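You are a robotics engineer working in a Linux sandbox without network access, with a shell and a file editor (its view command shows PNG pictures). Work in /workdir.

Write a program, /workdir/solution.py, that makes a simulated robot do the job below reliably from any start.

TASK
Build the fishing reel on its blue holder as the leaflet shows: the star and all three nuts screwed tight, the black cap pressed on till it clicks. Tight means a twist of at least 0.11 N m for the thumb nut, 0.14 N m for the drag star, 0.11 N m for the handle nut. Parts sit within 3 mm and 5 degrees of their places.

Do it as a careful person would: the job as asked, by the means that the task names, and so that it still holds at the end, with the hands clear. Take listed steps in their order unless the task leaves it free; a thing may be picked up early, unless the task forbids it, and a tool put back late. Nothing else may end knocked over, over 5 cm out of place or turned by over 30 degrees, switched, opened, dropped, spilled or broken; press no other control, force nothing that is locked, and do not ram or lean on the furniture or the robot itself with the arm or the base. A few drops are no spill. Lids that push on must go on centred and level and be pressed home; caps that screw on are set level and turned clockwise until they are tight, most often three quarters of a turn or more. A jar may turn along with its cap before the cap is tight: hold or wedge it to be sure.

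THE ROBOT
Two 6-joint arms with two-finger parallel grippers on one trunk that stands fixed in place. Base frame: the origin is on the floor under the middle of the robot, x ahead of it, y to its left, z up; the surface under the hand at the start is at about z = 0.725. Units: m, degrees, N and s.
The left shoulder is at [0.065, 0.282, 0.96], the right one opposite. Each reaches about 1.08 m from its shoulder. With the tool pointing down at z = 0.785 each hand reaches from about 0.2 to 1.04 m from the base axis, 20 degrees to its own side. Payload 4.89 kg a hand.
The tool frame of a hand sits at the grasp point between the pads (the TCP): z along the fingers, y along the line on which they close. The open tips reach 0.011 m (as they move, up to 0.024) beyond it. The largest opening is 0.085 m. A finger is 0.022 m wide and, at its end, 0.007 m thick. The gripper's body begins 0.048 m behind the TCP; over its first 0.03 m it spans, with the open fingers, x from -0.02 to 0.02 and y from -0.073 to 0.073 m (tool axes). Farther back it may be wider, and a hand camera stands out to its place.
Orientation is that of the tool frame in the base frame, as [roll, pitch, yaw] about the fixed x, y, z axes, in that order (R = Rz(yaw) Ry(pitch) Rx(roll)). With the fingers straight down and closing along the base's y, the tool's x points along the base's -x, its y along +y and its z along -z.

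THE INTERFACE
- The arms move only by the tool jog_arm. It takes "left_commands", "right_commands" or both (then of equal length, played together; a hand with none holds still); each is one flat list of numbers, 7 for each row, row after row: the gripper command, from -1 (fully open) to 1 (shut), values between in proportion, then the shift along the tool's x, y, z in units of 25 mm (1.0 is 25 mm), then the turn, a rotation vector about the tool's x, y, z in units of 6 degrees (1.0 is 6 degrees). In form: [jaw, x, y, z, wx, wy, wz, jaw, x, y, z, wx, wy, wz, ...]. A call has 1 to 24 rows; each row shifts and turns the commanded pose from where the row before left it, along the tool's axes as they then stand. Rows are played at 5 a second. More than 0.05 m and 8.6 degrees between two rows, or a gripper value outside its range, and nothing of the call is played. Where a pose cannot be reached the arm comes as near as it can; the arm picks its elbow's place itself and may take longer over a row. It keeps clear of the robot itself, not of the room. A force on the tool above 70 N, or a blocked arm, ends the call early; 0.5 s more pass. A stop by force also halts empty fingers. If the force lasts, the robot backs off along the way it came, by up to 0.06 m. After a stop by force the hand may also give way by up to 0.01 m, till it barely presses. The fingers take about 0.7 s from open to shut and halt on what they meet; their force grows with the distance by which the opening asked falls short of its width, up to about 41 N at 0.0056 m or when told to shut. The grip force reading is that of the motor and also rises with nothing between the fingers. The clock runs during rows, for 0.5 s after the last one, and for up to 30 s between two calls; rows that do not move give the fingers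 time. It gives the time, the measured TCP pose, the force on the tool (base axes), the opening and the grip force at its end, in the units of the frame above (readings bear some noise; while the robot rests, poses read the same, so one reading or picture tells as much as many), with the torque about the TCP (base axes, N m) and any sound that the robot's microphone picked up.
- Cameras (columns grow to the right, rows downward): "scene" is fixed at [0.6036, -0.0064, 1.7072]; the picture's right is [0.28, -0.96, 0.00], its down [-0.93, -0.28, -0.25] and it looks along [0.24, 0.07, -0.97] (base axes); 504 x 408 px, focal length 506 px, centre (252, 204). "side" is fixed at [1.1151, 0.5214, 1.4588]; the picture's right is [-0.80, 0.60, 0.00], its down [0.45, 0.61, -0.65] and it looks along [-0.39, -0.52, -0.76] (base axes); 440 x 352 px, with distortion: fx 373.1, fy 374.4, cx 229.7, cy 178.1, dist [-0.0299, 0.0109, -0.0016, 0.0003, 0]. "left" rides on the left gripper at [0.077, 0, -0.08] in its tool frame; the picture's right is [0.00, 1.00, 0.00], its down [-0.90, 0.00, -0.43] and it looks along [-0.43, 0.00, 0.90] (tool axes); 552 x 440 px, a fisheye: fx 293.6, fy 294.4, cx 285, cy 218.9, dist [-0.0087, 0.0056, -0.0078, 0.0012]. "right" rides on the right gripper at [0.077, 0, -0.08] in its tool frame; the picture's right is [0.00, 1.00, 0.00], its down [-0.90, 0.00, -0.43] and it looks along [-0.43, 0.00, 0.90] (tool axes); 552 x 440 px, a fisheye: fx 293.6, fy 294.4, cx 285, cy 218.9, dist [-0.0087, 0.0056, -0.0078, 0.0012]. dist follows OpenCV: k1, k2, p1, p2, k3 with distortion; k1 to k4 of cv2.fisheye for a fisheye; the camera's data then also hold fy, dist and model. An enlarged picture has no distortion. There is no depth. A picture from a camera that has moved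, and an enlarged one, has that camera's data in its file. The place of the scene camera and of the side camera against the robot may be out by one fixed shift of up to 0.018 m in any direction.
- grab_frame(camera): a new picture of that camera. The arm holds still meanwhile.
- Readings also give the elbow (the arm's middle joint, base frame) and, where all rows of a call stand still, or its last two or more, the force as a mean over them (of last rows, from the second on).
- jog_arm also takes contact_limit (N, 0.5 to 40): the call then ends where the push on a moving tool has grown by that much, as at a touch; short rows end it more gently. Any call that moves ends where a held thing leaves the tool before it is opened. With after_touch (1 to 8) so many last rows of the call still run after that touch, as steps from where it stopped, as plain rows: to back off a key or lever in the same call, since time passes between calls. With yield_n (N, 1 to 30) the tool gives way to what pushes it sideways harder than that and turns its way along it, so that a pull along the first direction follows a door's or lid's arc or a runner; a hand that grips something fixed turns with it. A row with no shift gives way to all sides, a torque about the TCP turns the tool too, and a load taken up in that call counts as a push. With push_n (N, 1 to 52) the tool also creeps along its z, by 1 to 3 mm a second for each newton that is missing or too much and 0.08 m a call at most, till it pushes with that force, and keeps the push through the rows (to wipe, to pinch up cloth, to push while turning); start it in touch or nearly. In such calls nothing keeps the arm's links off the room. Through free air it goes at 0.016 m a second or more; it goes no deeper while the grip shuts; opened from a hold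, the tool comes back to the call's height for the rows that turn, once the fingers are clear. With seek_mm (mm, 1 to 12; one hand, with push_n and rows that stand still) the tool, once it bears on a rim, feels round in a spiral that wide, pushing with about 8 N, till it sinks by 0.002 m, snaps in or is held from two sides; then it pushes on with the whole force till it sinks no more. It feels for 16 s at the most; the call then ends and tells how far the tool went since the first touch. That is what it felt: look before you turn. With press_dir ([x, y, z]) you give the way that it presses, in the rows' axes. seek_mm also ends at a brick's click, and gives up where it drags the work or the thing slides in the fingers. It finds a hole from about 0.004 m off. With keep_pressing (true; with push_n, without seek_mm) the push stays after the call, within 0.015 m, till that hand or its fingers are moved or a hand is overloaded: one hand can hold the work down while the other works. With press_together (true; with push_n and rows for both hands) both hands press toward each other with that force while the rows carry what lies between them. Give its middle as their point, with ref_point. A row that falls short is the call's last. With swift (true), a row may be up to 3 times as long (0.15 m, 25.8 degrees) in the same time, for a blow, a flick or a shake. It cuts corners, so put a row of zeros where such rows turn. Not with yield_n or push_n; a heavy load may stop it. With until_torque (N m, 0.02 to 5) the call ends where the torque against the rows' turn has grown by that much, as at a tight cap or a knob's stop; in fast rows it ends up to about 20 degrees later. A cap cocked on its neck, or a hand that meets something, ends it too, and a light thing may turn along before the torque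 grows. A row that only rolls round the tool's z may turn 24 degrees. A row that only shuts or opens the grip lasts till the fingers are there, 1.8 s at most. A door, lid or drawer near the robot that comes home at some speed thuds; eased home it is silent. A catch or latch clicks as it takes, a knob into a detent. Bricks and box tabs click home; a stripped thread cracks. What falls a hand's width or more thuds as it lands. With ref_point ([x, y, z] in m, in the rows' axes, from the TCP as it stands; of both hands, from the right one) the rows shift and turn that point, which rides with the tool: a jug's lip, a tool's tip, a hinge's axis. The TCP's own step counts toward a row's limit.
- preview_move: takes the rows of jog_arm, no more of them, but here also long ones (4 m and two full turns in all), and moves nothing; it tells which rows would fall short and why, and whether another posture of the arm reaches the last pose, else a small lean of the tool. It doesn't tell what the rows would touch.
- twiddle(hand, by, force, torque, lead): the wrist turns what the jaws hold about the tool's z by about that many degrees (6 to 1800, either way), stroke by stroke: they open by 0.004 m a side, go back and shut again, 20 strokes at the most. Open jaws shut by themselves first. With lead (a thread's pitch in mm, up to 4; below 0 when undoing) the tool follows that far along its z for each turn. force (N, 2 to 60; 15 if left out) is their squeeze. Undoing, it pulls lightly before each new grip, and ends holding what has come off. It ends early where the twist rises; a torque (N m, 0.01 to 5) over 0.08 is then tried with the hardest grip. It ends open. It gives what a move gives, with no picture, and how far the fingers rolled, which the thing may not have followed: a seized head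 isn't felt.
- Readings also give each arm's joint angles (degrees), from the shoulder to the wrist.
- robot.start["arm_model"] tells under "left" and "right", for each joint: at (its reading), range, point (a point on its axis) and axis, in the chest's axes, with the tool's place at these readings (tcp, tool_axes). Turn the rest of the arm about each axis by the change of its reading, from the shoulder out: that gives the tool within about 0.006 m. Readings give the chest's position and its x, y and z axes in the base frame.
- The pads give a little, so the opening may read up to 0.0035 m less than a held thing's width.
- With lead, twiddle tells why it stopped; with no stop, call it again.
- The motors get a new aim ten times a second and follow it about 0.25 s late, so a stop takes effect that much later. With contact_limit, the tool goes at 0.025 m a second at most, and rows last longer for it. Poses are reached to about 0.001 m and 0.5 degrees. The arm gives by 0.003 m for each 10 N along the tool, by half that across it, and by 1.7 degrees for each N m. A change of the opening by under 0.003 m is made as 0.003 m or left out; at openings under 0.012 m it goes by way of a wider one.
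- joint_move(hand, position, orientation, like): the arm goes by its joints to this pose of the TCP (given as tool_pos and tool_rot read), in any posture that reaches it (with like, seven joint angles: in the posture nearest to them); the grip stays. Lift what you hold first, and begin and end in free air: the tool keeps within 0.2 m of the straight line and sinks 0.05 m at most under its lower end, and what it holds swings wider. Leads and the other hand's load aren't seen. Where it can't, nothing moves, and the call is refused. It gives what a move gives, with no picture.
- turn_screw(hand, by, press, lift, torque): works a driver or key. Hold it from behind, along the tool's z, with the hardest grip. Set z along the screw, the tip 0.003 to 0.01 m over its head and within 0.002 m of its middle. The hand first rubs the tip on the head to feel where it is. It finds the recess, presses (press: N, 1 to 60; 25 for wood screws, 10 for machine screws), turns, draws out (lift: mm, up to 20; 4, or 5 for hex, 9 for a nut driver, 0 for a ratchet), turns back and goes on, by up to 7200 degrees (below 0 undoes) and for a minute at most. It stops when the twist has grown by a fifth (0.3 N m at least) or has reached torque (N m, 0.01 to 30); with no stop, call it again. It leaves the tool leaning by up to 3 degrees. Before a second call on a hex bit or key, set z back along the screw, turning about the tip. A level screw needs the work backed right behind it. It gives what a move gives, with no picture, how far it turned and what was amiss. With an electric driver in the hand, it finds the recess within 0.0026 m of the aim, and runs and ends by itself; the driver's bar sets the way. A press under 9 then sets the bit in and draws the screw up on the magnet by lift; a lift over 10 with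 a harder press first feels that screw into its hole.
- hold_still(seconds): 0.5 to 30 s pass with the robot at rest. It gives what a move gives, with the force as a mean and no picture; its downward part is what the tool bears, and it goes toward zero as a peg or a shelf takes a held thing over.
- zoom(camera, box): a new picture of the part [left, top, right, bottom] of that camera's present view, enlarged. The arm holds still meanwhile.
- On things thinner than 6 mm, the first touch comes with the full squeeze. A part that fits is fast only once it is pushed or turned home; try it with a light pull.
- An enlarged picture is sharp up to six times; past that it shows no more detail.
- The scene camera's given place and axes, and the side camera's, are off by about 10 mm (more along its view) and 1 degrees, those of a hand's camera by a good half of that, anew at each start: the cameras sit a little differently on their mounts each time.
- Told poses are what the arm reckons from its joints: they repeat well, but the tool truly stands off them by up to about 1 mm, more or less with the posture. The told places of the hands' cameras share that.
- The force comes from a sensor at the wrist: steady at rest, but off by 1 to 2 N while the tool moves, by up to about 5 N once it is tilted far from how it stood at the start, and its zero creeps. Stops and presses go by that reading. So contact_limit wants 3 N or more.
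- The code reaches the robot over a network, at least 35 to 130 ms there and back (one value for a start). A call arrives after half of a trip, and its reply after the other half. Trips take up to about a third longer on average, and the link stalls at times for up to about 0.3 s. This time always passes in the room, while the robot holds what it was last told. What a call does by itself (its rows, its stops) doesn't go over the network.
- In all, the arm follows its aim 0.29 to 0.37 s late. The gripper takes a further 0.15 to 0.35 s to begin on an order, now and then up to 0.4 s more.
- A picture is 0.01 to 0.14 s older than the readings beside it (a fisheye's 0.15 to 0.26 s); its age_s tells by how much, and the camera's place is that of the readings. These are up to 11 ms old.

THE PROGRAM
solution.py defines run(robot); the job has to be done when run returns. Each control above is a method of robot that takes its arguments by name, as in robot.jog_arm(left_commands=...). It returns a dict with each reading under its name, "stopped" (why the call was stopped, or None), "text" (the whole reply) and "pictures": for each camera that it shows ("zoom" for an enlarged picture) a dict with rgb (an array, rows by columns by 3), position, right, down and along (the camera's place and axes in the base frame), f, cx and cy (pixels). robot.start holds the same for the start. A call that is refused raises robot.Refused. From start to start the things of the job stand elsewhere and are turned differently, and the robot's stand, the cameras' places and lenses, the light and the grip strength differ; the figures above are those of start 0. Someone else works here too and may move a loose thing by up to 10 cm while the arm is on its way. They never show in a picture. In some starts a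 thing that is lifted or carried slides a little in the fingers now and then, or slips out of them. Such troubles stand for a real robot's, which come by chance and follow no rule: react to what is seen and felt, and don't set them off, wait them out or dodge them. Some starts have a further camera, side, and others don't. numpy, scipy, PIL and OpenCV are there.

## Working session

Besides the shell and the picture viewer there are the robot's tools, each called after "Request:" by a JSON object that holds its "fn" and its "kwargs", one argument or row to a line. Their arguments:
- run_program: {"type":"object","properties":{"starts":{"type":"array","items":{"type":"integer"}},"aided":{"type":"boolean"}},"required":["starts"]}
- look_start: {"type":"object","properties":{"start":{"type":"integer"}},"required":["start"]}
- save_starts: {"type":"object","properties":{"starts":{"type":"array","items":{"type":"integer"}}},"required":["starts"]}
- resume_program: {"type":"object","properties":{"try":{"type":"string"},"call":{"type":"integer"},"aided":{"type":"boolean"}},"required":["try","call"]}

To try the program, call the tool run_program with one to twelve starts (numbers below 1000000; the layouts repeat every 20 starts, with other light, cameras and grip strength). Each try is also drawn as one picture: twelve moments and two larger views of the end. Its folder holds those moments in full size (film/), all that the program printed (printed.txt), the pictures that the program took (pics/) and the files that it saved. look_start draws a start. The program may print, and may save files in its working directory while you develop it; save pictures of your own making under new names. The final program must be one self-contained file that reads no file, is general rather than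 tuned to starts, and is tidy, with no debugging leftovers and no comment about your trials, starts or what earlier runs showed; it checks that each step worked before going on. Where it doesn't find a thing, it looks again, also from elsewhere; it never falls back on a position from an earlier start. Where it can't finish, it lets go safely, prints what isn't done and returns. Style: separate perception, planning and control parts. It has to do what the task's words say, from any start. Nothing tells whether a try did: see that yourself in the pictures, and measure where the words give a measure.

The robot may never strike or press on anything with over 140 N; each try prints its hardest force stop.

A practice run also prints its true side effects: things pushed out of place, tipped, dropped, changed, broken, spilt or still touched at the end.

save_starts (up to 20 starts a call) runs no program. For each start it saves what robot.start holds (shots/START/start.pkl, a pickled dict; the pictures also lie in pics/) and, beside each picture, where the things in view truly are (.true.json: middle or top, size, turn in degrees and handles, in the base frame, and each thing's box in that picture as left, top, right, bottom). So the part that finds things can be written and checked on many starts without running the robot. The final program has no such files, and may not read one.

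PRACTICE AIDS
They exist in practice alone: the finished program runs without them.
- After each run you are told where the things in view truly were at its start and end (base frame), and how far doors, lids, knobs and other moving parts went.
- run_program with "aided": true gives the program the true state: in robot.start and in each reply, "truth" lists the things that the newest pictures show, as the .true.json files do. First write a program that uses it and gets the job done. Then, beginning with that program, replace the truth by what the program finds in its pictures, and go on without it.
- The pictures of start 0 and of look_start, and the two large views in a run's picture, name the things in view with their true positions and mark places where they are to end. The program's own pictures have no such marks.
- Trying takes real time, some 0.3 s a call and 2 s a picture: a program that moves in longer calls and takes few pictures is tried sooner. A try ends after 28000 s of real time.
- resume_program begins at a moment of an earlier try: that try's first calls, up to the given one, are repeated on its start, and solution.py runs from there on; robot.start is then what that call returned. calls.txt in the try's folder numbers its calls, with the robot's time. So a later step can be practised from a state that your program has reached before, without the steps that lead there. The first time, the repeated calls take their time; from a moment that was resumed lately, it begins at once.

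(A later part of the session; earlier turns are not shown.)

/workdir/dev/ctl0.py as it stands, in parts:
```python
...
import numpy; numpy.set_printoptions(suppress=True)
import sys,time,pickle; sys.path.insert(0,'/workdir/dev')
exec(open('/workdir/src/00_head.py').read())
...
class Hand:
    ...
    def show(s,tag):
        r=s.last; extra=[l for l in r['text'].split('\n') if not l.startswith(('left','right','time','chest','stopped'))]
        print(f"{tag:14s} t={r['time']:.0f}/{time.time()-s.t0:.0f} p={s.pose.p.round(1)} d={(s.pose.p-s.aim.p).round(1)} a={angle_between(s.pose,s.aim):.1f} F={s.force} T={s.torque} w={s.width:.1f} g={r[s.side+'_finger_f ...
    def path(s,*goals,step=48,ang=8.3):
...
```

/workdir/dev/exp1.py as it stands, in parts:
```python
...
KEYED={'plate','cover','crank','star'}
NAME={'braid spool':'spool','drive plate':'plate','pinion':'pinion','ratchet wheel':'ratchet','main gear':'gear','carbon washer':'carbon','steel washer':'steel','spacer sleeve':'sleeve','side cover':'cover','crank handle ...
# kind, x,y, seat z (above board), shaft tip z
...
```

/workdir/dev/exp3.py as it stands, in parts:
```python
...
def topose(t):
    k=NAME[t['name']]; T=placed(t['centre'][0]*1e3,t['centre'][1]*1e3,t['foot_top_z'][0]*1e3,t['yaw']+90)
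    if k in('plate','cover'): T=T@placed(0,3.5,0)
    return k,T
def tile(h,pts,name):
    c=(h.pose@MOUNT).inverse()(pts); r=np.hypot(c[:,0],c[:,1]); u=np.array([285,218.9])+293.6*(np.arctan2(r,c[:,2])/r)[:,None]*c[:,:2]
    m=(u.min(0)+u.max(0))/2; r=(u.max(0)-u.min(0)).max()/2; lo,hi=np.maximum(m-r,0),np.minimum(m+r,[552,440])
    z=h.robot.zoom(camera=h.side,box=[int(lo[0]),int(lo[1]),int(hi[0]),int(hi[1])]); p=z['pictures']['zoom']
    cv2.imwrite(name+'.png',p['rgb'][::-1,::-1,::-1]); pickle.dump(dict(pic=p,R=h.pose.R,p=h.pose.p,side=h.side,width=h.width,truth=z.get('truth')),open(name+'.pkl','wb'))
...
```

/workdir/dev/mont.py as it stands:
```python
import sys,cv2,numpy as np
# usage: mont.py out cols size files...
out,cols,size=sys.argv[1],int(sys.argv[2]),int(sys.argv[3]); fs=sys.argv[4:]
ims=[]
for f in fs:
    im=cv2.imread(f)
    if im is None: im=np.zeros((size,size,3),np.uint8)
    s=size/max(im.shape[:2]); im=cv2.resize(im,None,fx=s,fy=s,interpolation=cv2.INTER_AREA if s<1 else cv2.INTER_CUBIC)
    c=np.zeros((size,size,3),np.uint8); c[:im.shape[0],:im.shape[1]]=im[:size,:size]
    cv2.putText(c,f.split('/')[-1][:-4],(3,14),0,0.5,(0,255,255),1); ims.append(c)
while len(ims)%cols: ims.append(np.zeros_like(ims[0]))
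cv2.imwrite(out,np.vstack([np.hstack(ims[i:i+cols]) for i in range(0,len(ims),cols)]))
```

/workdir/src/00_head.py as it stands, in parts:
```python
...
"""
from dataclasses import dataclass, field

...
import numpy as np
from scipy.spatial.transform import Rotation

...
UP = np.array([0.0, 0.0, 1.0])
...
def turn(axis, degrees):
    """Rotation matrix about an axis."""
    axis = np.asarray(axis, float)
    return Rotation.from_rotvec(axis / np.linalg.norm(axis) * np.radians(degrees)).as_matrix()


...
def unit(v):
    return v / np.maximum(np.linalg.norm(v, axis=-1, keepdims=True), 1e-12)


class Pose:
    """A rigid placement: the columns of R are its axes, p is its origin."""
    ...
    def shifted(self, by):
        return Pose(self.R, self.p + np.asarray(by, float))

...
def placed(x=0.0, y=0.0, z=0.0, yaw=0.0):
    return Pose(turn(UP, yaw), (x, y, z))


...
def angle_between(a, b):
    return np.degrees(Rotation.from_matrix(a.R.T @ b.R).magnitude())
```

View /workdir/tmp/m.png

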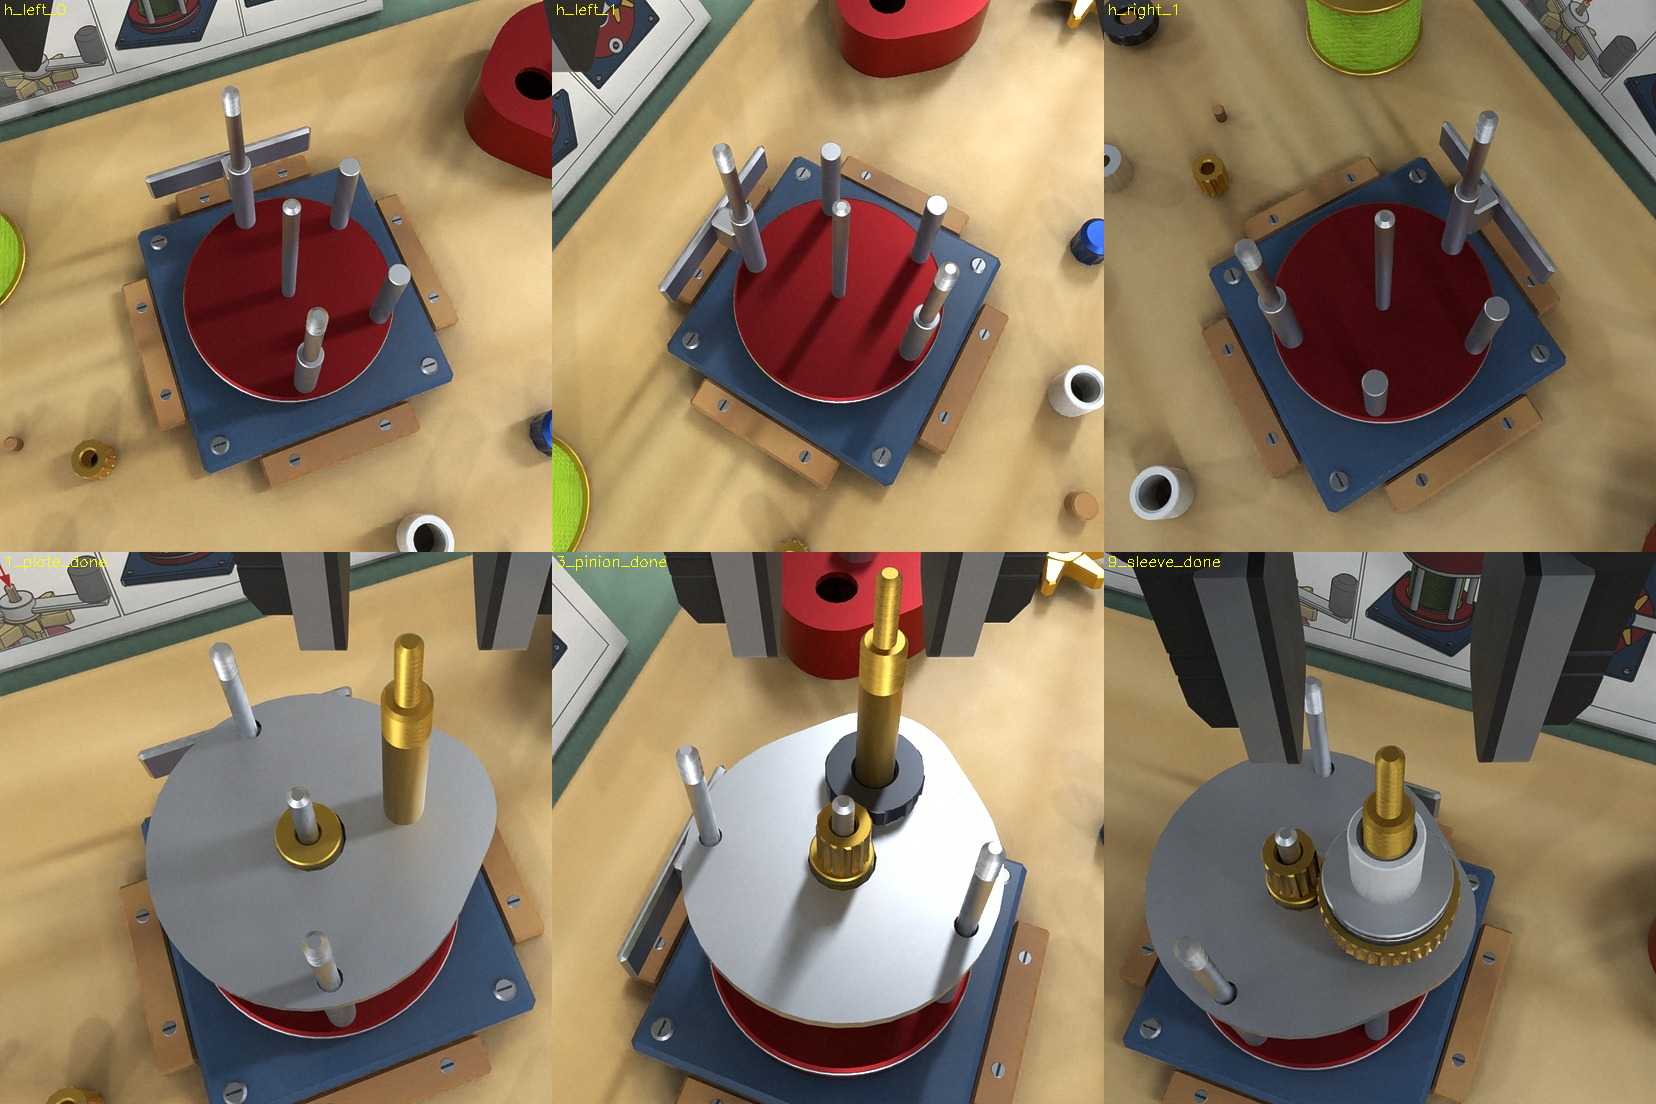

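```bash
cd /workdir; cat > src/10_solids.py <<'E'


def circle(radius, x=0.0, y=0.0):
    a = np.linspace(0, 2 * np.pi, 72, endpoint=False)
    return np.c_[x + radius * np.cos(a), y + radius * np.sin(a)]


def rectangle(x0, x1, y0, y1):
    return np.array([(x0, y0), (x1, y0), (x1, y1), (x0, y1)], float)


def hull(*outlines):
    points = np.concatenate(outlines)
    return points[ConvexHull(points).vertices]


def along_outline(outline, step):
    """Evenly spaced points of a closed outline, and its direction at each."""
    sides = np.roll(outline, -1, 0) - outline
    lengths = np.linalg.norm(sides, axis=1)
    ends = np.cumsum(lengths)
    count = max(16, int(ends[-1] / step))
    at = (np.arange(count) + 0.5) * ends[-1] / count
    i = np.searchsorted(ends, at)
    directions = sides[i] / lengths[i, None]
    return outline[i] + directions * (at - ends[i] + lengths[i])[:, None], directions


def at_height(points, z):
    return np.c_[points, np.full(len(points), z)]


FACES = np.r_[at_height(circle(1.0)[::2], 0.0), [UP, -UP]]


@dataclass
class Block:
    """A convex prism; `shows` names those of its edges that can be relied on in a picture."""
    outline: np.ndarray
    low: float
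    high: float
    shows: str = "top bottom sides"


class Shape:
    """A rigid thing made of blocks.  A hole is (x, y, radius, z of its mouth, 1 up or -1 down)."""

    def __init__(self, blocks, holes=()):
        self.blocks = blocks
        layers = [at_height(b.outline, z) for b in blocks for z in (b.low, b.high)]
        self.corners = np.concatenate(layers)
        self.middle = (self.corners.min(0) + self.corners.max(0)) / 2
        self.radius = np.linalg.norm(self.corners - self.middle, axis=1).max()
        self.height = self.corners[:, 2].max()
        self.limits = [np.maximum(a @ FACES.T, b @ FACES.T).max(0) for a, b in zip(layers[::2], layers[1::2])]
        self.step = np.clip(self.radius / 14, 1.0, 2.0)
        rims = [(b.outline, z, up, 1) for b in blocks
                for name, z, up in (("top", b.high, 1), ("bottom", b.low, -1)) if name in b.shows]
        rims += [(circle(r, x, y), z, up, 0) for x, y, r, z, up in holes]
        rows = [np.zeros((0, 8))]
        for outline, z, up, walled in rims:
            points, directions = along_outline(outline, self.step)
            rows.append(np.c_[at_height(points, z), at_height(directions, 0.0), np.tile((up, walled), (len(points), 1))])
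        self.rims = np.concatenate(rows)

    def edges(self, eye):
        """Points and directions of the edges that face an eye, all in the shape's own frame."""
        points, directions, up, walled = self.rims[:, :3], self.rims[:, 3:6], self.rims[:, 6], self.rims[:, 7]
        sight = eye - points
        seen = (sight[:, 2] * up > 0) | (walled * np.sum(np.cross(directions, UP) * sight, 1) > 0)
        points, directions = [points[seen]], [directions[seen]]
        for b in self.blocks:
            if "sides" in b.shows:
                sides, sight = np.roll(b.outline, -1, 0) - b.outline, eye[:2] - b.outline
                facing = sides[:, 1] * sight[:, 0] > sides[:, 0] * sight[:, 1]
                heights = np.arange(b.low + 1.0, b.high - 0.9, self.step * 1.5)
                for corner in b.outline[facing != np.roll(facing, 1)]:
                    points.append(np.c_[np.tile(corner, (len(heights), 1)), heights])
                    directions.append(np.tile(UP, (len(heights), 1)))
        return np.concatenate(points), np.concatenate(directions)

    def reach_of_rays(self, starts, ends, grown):
        """How far along each ray (0 to 1) the shape, grown by a margin, is last left; -1 if it is missed."""
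        far = np.full(len(starts), -1.0)
        rays = ends - starts
        nearest = np.clip(np.sum((self.middle - starts) * rays, 1) / np.sum(rays * rays, 1), 0, 1)
        close = np.linalg.norm(starts + nearest[:, None] * rays - self.middle, axis=1) < self.radius + 2 * abs(grown)
        if close.any():
            offset, slope = starts[close] @ FACES.T - grown, rays[close] @ FACES.T
            slope[np.abs(slope) < 1e-9] = 1e-9
            for limits in self.limits:
                t = (limits - offset) / slope
                enter, leave = np.where(slope < 0, t, 0).max(1), np.where(slope > 0, t, 1).min(1)
                far[close] = np.maximum(far[close], np.where(enter < leave, leave, -1))
        return far


@dataclass(eq=False)
class Body:
    """A shape somewhere in the base frame."""
    shape: Shape
    pose: Pose

    @property
    def middle(self):
        return self.pose(self.shape.middle)

    @property
    def corners(self):
        return self.pose(self.shape.corners)

    def hides(self, points, eye, grown):
        inverse = self.pose.inverse()
        return self.shape.reach_of_rays(inverse(points), inverse(eye), grown) > 0
E
cat > src/30_fit.py <<'E'


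# ----------------------------------------------------------------------------
# Perception
# ----------------------------------------------------------------------------

FAINT_EDGE = 3.0     # grey levels per pixel at which an edge counts half


def sample(image, points):
    points = np.asarray(points, np.float32)
    flat = points.reshape(len(points), -1, 2)
    values = cv2.remap(image, flat[..., 0], flat[..., 1], cv2.INTER_LINEAR)
    return values.reshape(points.shape[:-1] + image.shape[2:])


class View:
    """A picture without distortion, the camera that took it, and what of the hand is in the way."""

    def __init__(self, rgb, f, centre, camera, hand=(), valid=None):
        self.rgb, self.f, self.centre, self.camera, self.hand = rgb, f, np.array(centre, float), camera, list(hand)
        self.valid = np.ones(rgb.shape[:2], np.uint8) if valid is None else valid
        self.valid = cv2.erode(self.valid, np.ones((7, 7)), borderValue=0)

    @cached_property
    def gradients(self):
        smooth = cv2.GaussianBlur(self.rgb.astype(np.float32), (0, 0), 0.8)
        return [cv2.Sobel(smooth, -1, dx, 1 - dx, scale=1 / 8) * self.valid[..., None] for dx in (1, 0)]

    @cached_property
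    def grain(self):
        """The direction of the edge at each pixel as a complex number of twice its angle, 1 long if it is clear."""
        gx, gy = self.gradients
        xx, yy, xy = (gx * gx).mean(2), (gy * gy).mean(2), (gx * gy).mean(2)
        return (xx - yy + 2j * xy) / (xx + yy + (1.5 * FAINT_EDGE) ** 2)

    def project(self, points):
        local = self.camera.inverse()(points)
        return self.centre + self.f * local[..., :2] / np.maximum(local[..., 2:], 1.0)

    def scale(self, point):
        """Pixels per millimetre at a point."""
        return self.f / max((point - self.camera.p) @ self.camera.R[:, 2], 1.0)

    def on_level(self, pixels, z):
        """Where the rays through pixels meet a level plane."""
        rays = at_height((np.atleast_2d(pixels) - self.centre) / self.f, 1.0) @ self.camera.R.T
        return self.camera.p + rays * ((z - self.camera.p[2]) / rays[:, 2:])

    def shows(self, points, others=()):
        """Which points are in the picture and not hidden."""
        seen = sample(self.valid, self.project(points)) > 0
        for bodies, grown in ((others, -0.3), (self.hand, 0.6)):
            for body in bodies:
                if seen.any():
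                    seen[seen] = ~body.hides(points[seen], self.camera.p, grown)
        return seen


class Contour:
    """The edges of a body that one view should show."""

    def __init__(self, view, body, others):
        points, directions = body.shape.edges(body.pose.inverse()(view.camera.p))
        seen = view.shows(body.pose(points), [body, *others])
        self.view, self.points = view, points[seen]
        self.share = seen.mean()
        self.scale = view.scale(body.middle)
        world = body.pose(self.points)
        self.pixels = view.project(world)
        tangents = unit(view.project(world + 0.1 * directions[seen] @ body.pose.R.T) - self.pixels)
        self.normals = np.c_[-tangents[:, 1], tangents[:, 0]]

    def find_edges(self, reach):
        """Offsets (mm) and strengths of the picture's edges on a line across each point."""
        steps = np.arange(-reach * self.scale - 1, reach * self.scale + 1, 0.5)
        n = self.normals[:, None]
        lines = self.pixels[:, None] + steps[:, None] * n
        gx, gy = (sum(sample(g, lines + k * n[..., ::-1] * (1, -1)) for k in (-1.5, 0, 1.5)) / 3
                  for g in self.view.gradients)
        across, lengthwise = gx * n[..., :1] + gy * n[..., 1:], gx * n[..., 1:] - gy * n[..., :1]
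        g = np.sqrt(np.maximum((across ** 2 - lengthwise ** 2).mean(2), 0))
        before, here, after = g[:, :-2], g[:, 1:-1], g[:, 2:]
        peak = (here > before) & (here >= after)
        fraction = np.where(peak, (after - before) / np.maximum(2 * (2 * here - before - after), 1e-6), 0)
        offsets = (steps[1:-1] + 0.5 * fraction) / self.scale
        return offsets, peak * here ** 2 / (here ** 2 + FAINT_EDGE ** 2)

    def slopes(self, body):
        """How each point moves across its edge (mm) as the body shifts (mm) and turns about its middle (degrees)."""
        world = body.pose(self.points)
        moved = [self.view.project(world + 0.1 * axis) - self.pixels for axis in np.eye(3)]
        shift = np.stack([np.sum(m * self.normals, 1) for m in moved], 1) / (0.1 * self.scale)
        return np.c_[shift, np.radians(np.cross(world - body.middle, shift))]


def contours(views, body, others):
    found = [Contour(view, body, others) for view in views]
    return [c for c in found if len(c.points) >= 12]


def nudged(body, by):
    """The body shifted by by[:3] and turned by the rotation vector by[3:] about its middle."""
    R = Rotation.from_rotvec(by[3:], degrees=True).as_matrix()
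    return Body(body.shape, Pose(R @ body.pose.R, R @ (body.pose.p - body.middle) + body.middle + by[:3]))


def grid(*spans, step=1.0):
    axes = [np.arange(-(s // step), s // step + 1) * step for s in spans]
    return np.stack(np.meshgrid(*axes, indexing="ij"), -1).reshape(-1, len(spans))


def search(views, body, others, shifts):
    """Of the given shifts, the one that lays the body's edges best on those of the pictures."""
    total, weight = np.zeros(len(shifts)), 1e-9
    for c in contours(views, body, others):
        pick = slice(None, None, 1 + len(c.points) // 110)
        world, n = body.pose(c.points[pick]), c.normals[pick]
        slopes = np.stack([c.view.project(world + axis) - c.pixels[pick] for axis in np.eye(3)])
        u, v = np.moveaxis(np.rint(c.pixels[pick] + np.tensordot(shifts, slopes, 1)).astype(int), -1, 0)
        grain = c.view.grain
        found = grain[v.clip(0, grain.shape[0] - 1), u.clip(0, grain.shape[1] - 1)]
        total += c.share * (found * (n[:, 0] - 1j * n[:, 1]) ** 2).real.mean(1)
        weight += c.share
    best = np.argmax(total)
    return total[best] / weight, Body(body.shape, body.pose.shifted(shifts[best]))


def refine(views, body, others, doubt, expected=None, slack=0.9):
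    """Fits a body's pose to the edges near it.

    `doubt` holds how far each of the six freedoms may be from `expected`.  Returns the
    share of the body's edges that the pictures confirm, and the fitted body.
    """
    expected, stiffness = expected or body, 1 / np.square(doubt)
    support = 0.0
    for blur in (slack, slack / 2, 0.22):
        found = contours(views, body, others)
        if not found:
            return 0.0, body
        terms = [(c, c.slopes(body), *c.find_edges(3 * blur + 0.3)) for c in found]
        astray = np.r_[body.middle - expected.middle,
                       Rotation.from_matrix(body.pose.R @ expected.pose.R.T).as_rotvec(degrees=True)]
        by = np.zeros(6)
        for _ in range(6):
            normal, pull, matches = np.diag(stiffness), -stiffness * astray, []
            for c, slopes, offsets, strengths in terms:
                misses = offsets - (slopes @ by)[:, None]
                weights = strengths * np.exp(-0.5 * misses ** 2 / (blur ** 2 + (0.5 / c.scale) ** 2))
                matches.append(np.max(strengths * np.exp(-0.5 * misses ** 2 / (0.3 ** 2 + (0.7 / c.scale) ** 2)), 1))
                weights *= strengths ** 4
                weights *= 40 * min(c.scale, 5) / np.sqrt(60 * len(slopes)) / (weights.sum(1, keepdims=True) + 0.1)
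                normal += slopes.T @ (slopes * weights.sum(1)[:, None])
                pull += slopes.T @ (weights * offsets).sum(1)
            by = np.linalg.solve(normal, pull)
            support = np.concatenate(matches).mean()
        body = nudged(body, by)
    return support, body
E
sed -i 's/^from dataclasses import dataclass, field$/from dataclasses import dataclass, field\nfrom functools import cached_property, lru_cache/; s/^from scipy.spatial.transform import Rotation$/from scipy.optimize import least_squares\nfrom scipy.spatial import ConvexHull\nfrom scipy.spatial.transform import Rotation/' src/00_head.py
python dev/mont.py tmp/m.png 4 420 runs/006_start0/{cover_60,cover_top,crank_60,crank_top,gear_65,h_side,pin_45,plate_70,plate_top,spool_60,star_60,star_top}.png
```

```text
(no output)
```

View /workdir/tmp/m.png

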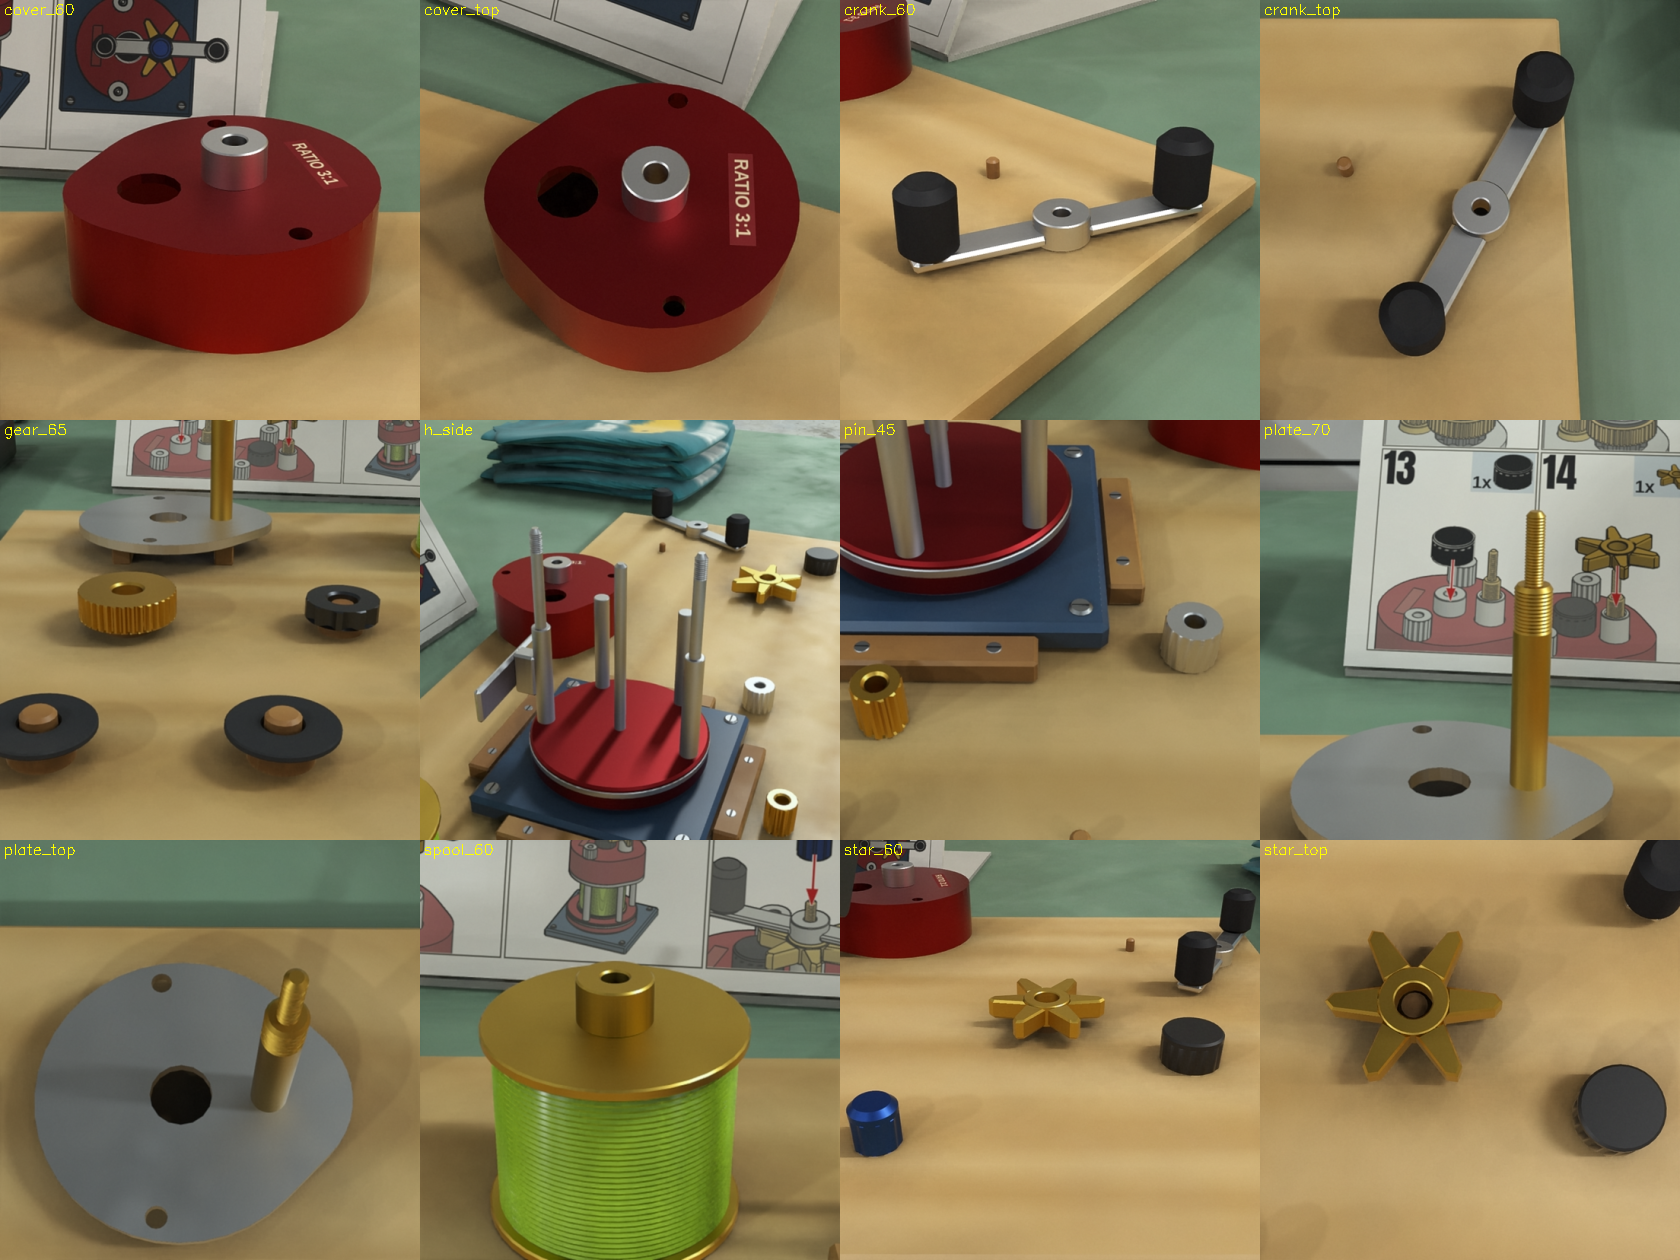

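```bash
cd /workdir; cat > src/20_shapes.py <<'E'


# ----------------------------------------------------------------------------
# The robot's hand and the reel.  A part's frame has its origin in the middle
# of its foot, z up, and its axes along the holder's when it is fitted.
# ----------------------------------------------------------------------------

TABLE_Z = 725.0
BOARD_Z = 737.0
CENTRE = (0.0, 0.0)
DRIVE = (0.0, -24.0)
STUDS = ((-33.4, 5.9), (33.4, 5.9))
PILLARS = ((-20.0, -28.6), (20.0, -28.6))
LOBED = hull(circle(40.0), circle(23.0, *DRIVE))


def rod(radius, low, high, at=CENTRE, shows="top bottom sides"):
    return Block(circle(radius, *at), low, high, shows)


def ring(radius, height, bore):
    return Shape([rod(radius, 0.0, height)], [(0, 0, bore, height, 1), (0, 0, bore, 0.0, -1)])


def star_point(degrees):
    outline = np.array([(8.0, -4.6), (23.5, -2.0), (25.0, 0.0), (23.5, 2.0), (8.0, 4.6)])
    return Block(outline @ turn(UP, degrees)[:2, :2].T, 1.0, 9.0, "top bottom")


HOLDER = Shape(
    [Block(rectangle(-50, 50, -50, 50), 0.0, 10.0, "top"), rod(40.0, 10.0, 24.0, shows="top"),
     rod(2.5, 24.0, 103.0, shows="sides"), Block(rectangle(36, 48, -24, 36), 40.0, 62.0, "")]
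    + [rod(3.6, 10.0, 11.0, (x, y), "top") for x in (-42, 42) for y in (-42, 42)]
    + [rod(3.6, 24.0, 72.0, at, "top sides") for at in STUDS + PILLARS]
    + [rod(2.5, 72.0, 115.0, at, "sides") for at in STUDS])

SHAPES = {
    "spool": Shape([rod(28.0, 0.0, 3.0), rod(26.0, 3.0, 44.0, shows="sides"), rod(28.0, 44.0, 47.0),
                    rod(8.0, 47.0, 56.0)], [(0, 0, 2.9, 56.0, 1), (0, 0, 2.9, 0.0, -1)]),
    "plate": Shape([Block(LOBED, 0.0, 4.0), rod(4.75, 4.0, 61.0, DRIVE), rod(2.5, 61.0, 78.0, DRIVE, "sides")],
                   [(*at, r, z, up) for at, r in ((CENTRE, 8.5), (STUDS[0], 2.9), (STUDS[1], 2.9))
                    for z, up in ((4.0, 1), (0.0, -1))]),
    "ratchet": ring(13.0, 7.0, 5.5),
    "pinion": ring(6.5, 15.0, 2.9),
    "gear": ring(17.0, 10.0, 5.5),
    "carbon washer": ring(15.0, 1.8, 5.5),
    "steel washer": ring(15.0, 1.8, 5.5),
    "sleeve": ring(8.0, 20.0, 5.5),
    "cover": Shape([Block(LOBED, 0.0, 31.0), rod(9.0, 31.0, 41.0)],
                   [(0, 0, 3.5, 41.0, 1), (*DRIVE, 8.8, 31.0, 1)] + [(*at, 2.9, 31.0, 1) for at in STUDS]),
    "thumb nut": ring(8.0, 13.0, 2.9),
    "cap": Shape([rod(12.0, 0.0, 14.0)], [(0, 0, 9.3, 0.0, -1)]),
    "star": Shape([rod(10.0, 0.0, 10.0, shows="top bottom")] + [star_point(a) for a in range(30, 390, 60)],
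                  [(0, 0, 5.2, 10.0, 1), (0, 0, 5.2, 0.0, -1)]),
    "crank": Shape([rod(9.0, 0.0, 8.0), Block(rectangle(-6, 6, -45, 45), 0.0, 4.0, "top bottom")]
                   + [block for y in (-42, 42) for block in (rod(9.0, 5.0, 25.0, (0, y)), rod(6.0, 25.0, 28.0, (0, y), "top"))],
                   [(0, 0, 2.9, 8.0, 1), (0, 0, 2.9, 0.0, -1)]),
    "handle nut": Shape([rod(8.0, 0.0, 15.5), rod(5.5, 15.5, 18.0, shows="top")], [(0, 0, 2.9, 0.0, -1)]),
}

CAMERA_MOUNT = Pose(turn((0, 1, 0), -25.45) @ turn(UP, 90.0), (77.0, 0.0, -80.0))
SIDEWAYS = Pose([[0, 0, 1], [1, 0, 0], [0, 1, 0]])


def tip_depth(opening):
    """How far the finger tips reach past the grasp point."""
    return np.sqrt(57.1 ** 2 - (opening / 2 - 5) ** 2) - 32.46


@lru_cache(maxsize=None)
def hand_shape(opening):
    """The gripper as profiles in the tool's y and z, drawn out along its x."""
    y, z, knee = opening / 2, tip_depth(opening), 62 + 0.13 * opening
    finger = [(rectangle(y, y + 7.5, z - 37.5, z), 11),
              ([(y + 7, z - 40), (y + 14, z - 40), (y + 14, z - 10), (y + 11, z - 7), (y + 7, z - 7)], 7.5),
              ([(y, z - 55), (y + 33, z - 57), (y + 33, z - 46), (y + 19, z - 36), (y, z - 37)], 14),
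              ([(max(y, 7), z - 42), (y + 14, z - 42), (y + 14, z - 55), (max(y, 7), z - 55), (7, -70), (22, -78)], 20),
              ([(y + 20, z - 50), (y + 33, z - 50), (knee, -68), (knee, -90), (knee - 25, -90)], 10)]
    blocks = [Block(hull(np.multiply(profile, (side, 1))), -half, half) for profile, half in finger for side in (1, -1)]
    palm = [((-22, 22, -70, -48), -20, 20), ((-44, 44, -105, -66), -20, 20), ((-38, 38, -200, -95), -38, 38),
            ((-19, 19, -125, -78), -54, -20), ((-17, 17, -112, -77), 60, 97)]
    return Shape(blocks + [Block(rectangle(*box), low, high) for box, low, high in palm])


def fingers_in_view(tool, opening):
    return Body(Shape(hand_shape(round(opening)).blocks[:10]), tool @ SIDEWAYS)
E
cat > dev/build.sh <<'E'
cd /workdir; cat src/[0-9]*.py > dev/reel.py
E
sh dev/build.sh
cat > dev/vis.py <<'E'
import sys,pickle,glob,os,time; sys.path.insert(0,'/workdir/dev')
from reel import *
np.set_printoptions(suppress=True,precision=2,linewidth=200)
NAME={'braid spool':'spool','drive plate':'plate','pinion':'pinion','ratchet wheel':'ratchet','main gear':'gear','carbon washer':'carbon washer','steel washer':'steel washer','spacer sleeve':'sleeve','side cover':'cover','crank handle':'crank','thumb nut':'thumb nut','spool cap':'cap','drag star':'star'}
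def load(f):
    d=pickle.load(open(f if f.endswith('.pkl') else f+'.pkl','rb')); p=d['pic']
    C=np.array([p['right'],p['down'],p['along']]).T; u,_,vt=np.linalg.svd(C); d['tool']=Pose(u@vt@CAMERA_MOUNT.R.T,d['p']); d['name']=f; return d
def view(d,M=CAMERA_MOUNT):
    p=d['pic']; return View(p['rgb'],p['f'],(p['cx'],p['cy']),d['tool']@M,[fingers_in_view(d['tool'],d['width'])])
def truth(tr):
    tr=tr['things'] if isinstance(tr,dict) else tr or []; out=[]
    for t in tr:
        k=NAME[t['name']]; T=placed(t['centre'][0]*1e3,t['centre'][1]*1e3,t['foot_top_z'][0]*1e3,t['yaw']+90)
        if k in('plate','cover'): T=T@placed(0,3.5,0)
        out.append((k,T,t))
    return out
def draw(v,bodies,others=(),size=552,crop=None,up=1,col=(0,255,0),text=''):
    im=np.ascontiguousarray(v.rgb[...,::-1]); o=np.zeros(2)
    if crop is not None:
        c=v.project(crop[0]); h=crop[1]*v.scale(crop[0])/2; s=size/(2*h); o=c-h
    else: s=size/max(im.shape[:2])
    im=cv2.warpAffine(im,np.array([[s,0,-o[0]*s],[0,s,-o[1]*s]]),(size,size),flags=cv2.INTER_CUBIC)
    for b in bodies:
        c=Contour(v,b,[x for x in list(others)+list(bodies) if x is not b])
        for u in (c.pixels-o)*s: cv2.circle(im,(int(u[0]*16),int(u[1]*16)),14,col,-1,cv2.LINE_AA,4)
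    im=np.ascontiguousarray(im[::-1,::-1]); cv2.putText(im,text,(3,14),0,0.5,(0,255,255),1); return im
def sheet(ims,cols,f='/workdir/tmp/m.png'):
    ims=list(ims)+[np.zeros_like(ims[0])]*(-len(ims)%cols)
    cv2.imwrite(f,np.vstack([np.hstack(ims[i:i+cols]) for i in range(0,len(ims),cols)]))
def delta(q): return CAMERA_MOUNT@Pose(Rotation.from_rotvec(q[3:6]/1e3).as_matrix(),q[:3])
def washer_mount(run,side,verbose=False):
    f=f'{run}/mount_{side}.pk'
    if os.path.exists(f) and not verbose: return delta(pickle.load(open(f,'rb')))
    ds=[load(f'{run}/c_{side}_{i}') for i in range(5)]
    W=min((T for k,T,_ in truth(ds[0]['truth']) if k=='carbon washer'),key=lambda T:T.p[1]).p; W=np.array([*np.round(W[:2]/2)*2,744.6])
    q=np.zeros(6)
    for it in range(2):
        obs=[]
        for d in ds:
            v=view(d,delta(q)); b=Body(SHAPES['carbon washer'],placed(*W))
            if it==0: s,b=search([v],b,[],np.c_[grid(14,14,step=0.5),np.zeros(57*57)]); s,b=refine([v],b,[],[5,5,5,.01,.01,.01],slack=1.5)
            s,b=refine([v],b,[],[5,5,5,.01,.01,.01]); obs.append((d,v.camera.inverse()(b.pose.p),s))
        def res(x):
            r=[x[:3]/8,x[3:6]/15,(x[6:]-W)/[2,2,0.5]]
            for d,c,s in obs:
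                e=(d['tool']@delta(x)).inverse()(x[6:])-c; n=unit(c); r+=[(e-n*(e@n))/0.2,[e@n/0.8]]
            return np.concatenate(r)
        o=least_squares(res,np.r_[q,W]); q=o.x[:6]
    if verbose: print(run[-8:],side,q,'W',o.x[6:]-W,'rms',np.sqrt(np.mean(o.fun[9:]**2)).round(2),np.array([s for _,_,s in obs]))
    pickle.dump(q,open(f,'wb')); return delta(q)
E
python - <<'E'
import sys; sys.path.insert(0,'/workdir/dev')
from vis import *
print(CAMERA_MOUNT.R.T)
for s in (4,6,9,12,18,19):
    for side in('left','right'):
        t=time.time(); washer_mount(f'/workdir/runs/013_start{s}',side,True)
print(time.time()-t)
d=load('/workdir/runs/013_start6/c_left_4'); print(angle_between(d['tool'],Pose(d['R'])))
E
```

```text
[[ 0.    1.    0.  ]
 [-0.9   0.   -0.43]
 [-0.43  0.    0.9 ]]
3_start4 left [ 0.13 -3.71 -0.28  7.59  3.14  1.93] W [-0.3  -0.11  0.32] rms 0.48 [0.77 0.81 0.82 0.79 0.71]
3_start4 right [-4.94  6.12  7.49 -5.78 -2.34  1.26] W [ 0.95 -0.02  0.02] rms 0.44 [0.71 0.81 0.75 0.76 0.73]
3_start6 left [ 3.3   2.38  3.29 -7.57  5.4   1.2 ] W [ 0.83 -0.17  0.28] rms 0.35 [0.83 0.84 0.86 0.82 0.76]
3_start6 right [ 1.31  6.7  18.67  8.12  2.53  1.11] W [ 0.08 -0.19  0.27] rms 0.36 [0.84 0.81 0.87 0.82 0.73]
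3_start9 left [-2.82  5.11  2.81  9.21 -2.17 -1.73] W [-0.08 -0.08  0.4 ] rms 0.5 [0.81 0.83 0.86 0.81 0.72]
3_start9 right [ -0.85  -1.84  -2.7  -13.79  -2.21  -0.86] W [-0.59  0.19  0.21] rms 0.43 [0.82 0.8  0.84 0.79 0.7 ]
_start12 left [-1.36 -5.95  0.48 -3.18 -4.3  -1.44] W [-1.03  0.71  0.19] rms 0.4 [0.7  0.7  0.74 0.7  0.6 ]
_start12 right [-1.04  2.74 -5.19 -4.08 -1.05  1.02] W [ 0.49 -0.77  0.39] rms 0.56 [0.77 0.75 0.8  0.75 0.65]
_start18 left [ 3.25  3.45  2.8  -1.23 -0.97 -0.71] W [-0.18 -0.31  0.39] rms 0.39 [0.84 0.86 0.87 0.83 0.77]
_start18 right [ 4.41  2.62 -5.98 -2.43 -8.06 -6.06] W [ 0.37 -0.26  0.25] rms 0.33 [0.86 0.83 0.87 0.82 0.77]
_start19 left [-3.13 -1.65 10.83  0.98 -6.43 -2.06] W [ 0.17 -0.02  0.32] rms 0.26 [0.81 0.84 0.84 0.8  0.74]
_start19 right [-2.04  2.46 -8.28 -5.86  3.05  1.55] W [-0.25  0.27  0.11] rms 0.42 [0.78 0.81 0.83 0.79 0.72]
0.3742222785949707
0.12019375177242361
```

```bash
cd /workdir; cat > dev/dims.py <<'E'
from vis import *
HS={4:(790,100),6:(790,0),9:(790,0),12:(790,0),18:(790,0),19:(790,50)}
FILE={'spool':'0_spool','plate':'1_plate','ratchet':'2_ratchet','pinion':'3_pinion','gear':'4_gear','carbon washer':'5_carbon','steel washer':'6_steel','sleeve':'9_sleeve','cover':'10_cover','thumb nut':'11_nut','cap':'12_cap','star':'13_star'}
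REST={'plate':747,'ratchet':742,'gear':742,'carbon washer':745,'steel washer':745,'star':741}
def get(s,n):
    run=f'/workdir/runs/013_start{s}'
    if not os.path.exists(f'{run}/{n}.pkl'): return None,None
    d=load(f'{run}/{n}'); return d,view(d,washer_mount(run,d['side']))
def cases(kind):
    out=[]
    for s in HS:
        if kind=='holder':
            for side in('left','right'):
                vs=[get(s,f'h_{side}_{i}')[1] for i in(0,1)]; b=Body(HOLDER,placed(*HS[s],737))
                sc,b=refine(vs,b,[],[2,2,.3,.02,.02,1],slack=1.5); out.append((vs,b,sc))
        else:
            for n in ('pre','grip'):
                d,v=get(s,f'{FILE[kind]}_{n}')
                if d is None or (s,kind)==(4,'plate'): continue
                T=min((T for k,T,_ in truth(d['truth']) if k==kind),key=lambda T:np.linalg.norm(T.p-d['p'])); T.p[2]=REST.get(kind,737)
                sc,b=refine([v],Body(SHAPES[kind],T),[],[2,2,.1,.02,.02,2],slack=1.2); out.append(([v],b,sc))
    return out
def hough(cs,at,rs,zs,top=6):
    S=np.zeros((len(rs),len(zs))); N=S+1e-9; a=np.linspace(0,2*np.pi,90,endpoint=False); e=np.c_[np.cos(a),np.sin(a),0*a]; t=np.c_[-np.sin(a),np.cos(a),0*a]
    for vs,b,_ in cs:
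        for v in vs:
            P=b.pose(np.array([*at,0])+rs[:,None,None,None]*e+zs[None,:,None,None]*UP); u=v.project(P); tt=unit(v.project(P+0.1*t@b.pose.R.T)-u)
            sh=P.shape[:3]; gx,gy=(sample(g,u.reshape(-1,90,2)).reshape(*sh,3) for g in v.gradients)
            ac=(gx*-tt[...,1:]+gy*tt[...,:1]); le=gx*tt[...,:1]+gy*tt[...,1:]; g=np.sqrt(np.maximum((ac**2-le**2).mean(-1),0))
            S+=np.sqrt(g).mean(-1); N+=1
    S/=N; m=(S==cv2.dilate(S,np.ones((5,5)))); i,j=np.nonzero(m); o=np.argsort(-S[i,j])[:top]
    return ' '.join(f'(r{rs[i[k]]:.1f} z{zs[j[k]]:.1f} {S[i[k],j[k]]:.2f})' for k in o)
E
python - <<'E'
import sys; sys.path.insert(0,'/workdir/dev')
from dims import *
ims=[]
A=lambda a,b:np.arange(a,b,0.1)
cs=cases('holder'); print([(b.pose.p.round(1).tolist(),round(b.pose.yaw,1),round(s,2)) for _,b,s in cs])
print('disc',hough(cs,(0,0),A(37,43),A(14,27)))
print('screw',hough(cs,(42,42),A(2,5),A(8,14),2),hough(cs,(-42,-42),A(2,5),A(8,14),2))
print('stud',hough(cs,STUDS[0],A(1,5),A(68,76),2),hough(cs,STUDS[1],A(1,5),A(68,76),2))
print('pillar',hough(cs,PILLARS[0],A(1,5),A(68,76),2),hough(cs,PILLARS[1],A(1,5),A(68,76),2))
print('tip',hough(cs,CENTRE,A(1,3.5),A(100,107),3),hough(cs,STUDS[0],A(1,3.5),A(112,119),3))
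ims+=[draw(cs[2][0][0],[cs[2][1]]),draw(cs[3][0][1],[cs[3][1]])]
for k in FILE:
    cs=cases(k); print(k,np.array([s for _,_,s in cs])); h=SHAPES[k].height; R=SHAPES[k].blocks[0].outline[:,0].max()
    print('   rim',hough(cs,CENTRE,A(R-2,R+2),A(-2,(h if k not in('plate',) else 5)+2),4)); print('   hole',hough(cs,CENTRE,A(2,min(R-2,11)),A((h if k!='plate' else 4)-2,(h if k!='plate' else 4)+2),3))
    if k in('spool','plate','cover','star'): c=cs[min(2,len(cs)-2)]; ims.append(draw(c[0][0],[c[1]],crop=(c[1].middle,2.3*c[1].shape.radius)))
sheet(ims,3)
E
```

```text
[([789.4, 99.9, 736.5], np.float64(-0.5), np.float64(0.66)), ([790.1, 99.4, 736.3], np.float64(-0.3), np.float64(0.71)), ([790.6, -0.7, 736.4], np.float64(-0.1), np.float64(0.74)), ([789.9, -0.1, 736.4], np.float64(0.4), np.float64(0.75)), ([789.9, 0.1, 736.6], np.float64(-0.1), np.float64(0.72)), ([789.4, -0.1, 736.6], np.float64(-0.4), np.float64(0.71)), ([789.4, 0.8, 736.6], np.float64(0.4), np.float64(0.59)), ([790.2, -0.8, 736.8], np.float64(0.0), np.float64(0.65)), ([789.5, -0.2, 736.6], np.float64(0.1), np.float64(0.74)), ([790.1, -0.0, 736.6], np.float64(0.0), np.float64(0.76)), ([790.1, 49.7, 736.5], np.float64(-0.2), np.float64(0.72)), ([789.3, 49.8, 736.5], np.float64(0.2), np.float64(0.7))]
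disc (r40.4 z22.1 3.35) (r39.7 z23.9 3.33) (r42.6 z26.9 0.86) (r42.9 z26.9 0.86)
screw (r3.5 z10.8 3.46) (r2.6 z12.8 2.26) (r3.1 z10.9 3.32) (r2.7 z12.4 3.26)
stud (r4.1 z72.0 3.80) (r2.5 z73.2 2.07) (r4.1 z72.3 3.02) (r3.4 z72.9 2.27)
pillar (r3.5 z72.3 5.17) (r1.4 z72.8 0.33) (r3.5 z72.1 4.49)
tip (r2.5 z103.3 5.22) (r1.1 z100.0 3.88) (r1.5 z105.6 3.12) (r1.3 z116.6 2.87) (r2.7 z113.5 2.76) (r1.0 z112.0 0.80)
spool [0.57 0.57 0.6  0.62 0.59 0.59 0.5  0.47 0.64 0.66 0.6  0.64]
   rim (r27.6 z46.0 3.51) (r28.0 z45.5 3.21) (r27.5 z3.0 1.74) (r28.1 z2.3 1.64)
   hole (r2.8 z55.4 4.12) (r3.2 z56.0 3.40) (r8.1 z55.5 2.61)
plate [0.79 0.83 0.75 0.77 0.65 0.59 0.8  0.82 0.78 0.82]
   rim (r40.0 z4.0 2.00) (r41.9 z5.0 0.76) (r38.1 z2.4 0.37) (r38.1 z2.0 0.37)
   hole (r8.4 z4.0 4.59) (r7.9 z2.0 3.84) (r2.9 z5.9 0.42)
ratchet [0.6  0.52 0.53 0.48 0.61 0.56 0.59 0.54]
   rim (r12.6 z7.0 3.17) (r12.9 z0.2 1.45) (r14.9 z4.1 1.12) (r12.9 z-2.0 0.85)
   hole (r3.8 z5.0 2.33) (r5.4 z6.1 2.27) (r6.2 z7.0 2.05)
pinion [0.69 0.53 0.54 0.22 0.77 0.49 0.73 0.02]
   rim (r6.1 z15.5 1.82) (r6.3 z-0.2 1.04) (r5.0 z13.2 1.01) (r4.5 z12.0 1.01)
   hole (r3.0 z14.4 2.55) (r3.6 z15.5 2.15) (r2.0 z16.3 1.27)
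gear [0.59 0.58 0.43 0.46 0.65 0.65 0.59 0.6 ]
   rim (r16.7 z9.9 2.27) (r16.4 z-0.8 1.14) (r16.7 z-0.2 1.14) (r16.1 z-1.6 1.09)
   hole (r5.5 z8.9 2.98) (r6.2 z9.9 2.64) (r4.3 z11.8 1.37)
carbon washer [0.86 0.71 0.74 0.47 0.87 0.73 0.85 0.69]
   rim (r15.1 z1.5 3.26) (r16.8 z-1.5 1.06) (r15.5 z3.4 0.95) (r16.2 z2.5 0.69)
   hole (r4.8 z3.7 2.55) (r5.8 z2.1 2.37) (r5.0 z2.6 2.07)
steel washer [0.78 0.76 0.62 0.57 0.79 0.78 0.78 0.77]
   rim (r14.6 z1.9 3.03) (r15.0 z1.4 2.82) (r13.7 z-0.9 1.40) (r16.1 z-0.8 0.86)
   hole (r5.8 z2.1 3.07) (r5.4 z1.6 2.62) (r4.8 z3.7 2.46)
sleeve [0.9  0.7  0.88 0.61 0.91 0.73 0.9  0.74]
   rim (r8.0 z20.0 3.30) (r7.6 z20.5 2.68) (r8.1 z1.0 2.29) (r8.0 z0.7 2.28)
   hole (r5.3 z19.7 3.64) (r5.9 z21.2 1.62) (r5.9 z20.0 1.46)
cover [0.68 0.66 0.61 0.66 0.72 0.66 0.73 0.66]
   rim (r39.9 z30.3 3.19) (r40.8 z8.4 0.90) (r40.2 z5.3 0.90) (r41.0 z9.0 0.90)
   hole (r3.7 z41.4 5.41) (r3.5 z40.9 5.37) (r8.6 z41.5 5.14)
thumb nut [0.65 0.71]
   rim (r7.6 z13.0 2.43) (r7.8 z0.0 1.74) (r8.4 z0.7 1.36) (r6.9 z-1.5 1.16)
   hole (r2.9 z12.5 4.33) (r3.3 z13.0 3.68) (r2.5 z13.5 2.15)
cap [0.68 0.52]
   rim (r11.9 z13.9 2.75) (r11.3 z13.3 2.18) (r11.1 z14.8 1.94) (r12.3 z12.9 1.76)
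   hole (r9.8 z14.1 1.02) (r9.9 z15.9 1.00) (r8.4 z14.7 0.90)
star [0.67 0.56]
   rim (r10.0 z9.5 3.40) (r9.6 z9.9 3.00) (r8.0 z4.2 1.66) (r8.4 z6.8 1.64)
   hole (r5.4 z9.3 3.61) (r5.8 z9.9 3.13) (r5.2 z10.3 2.06)
```

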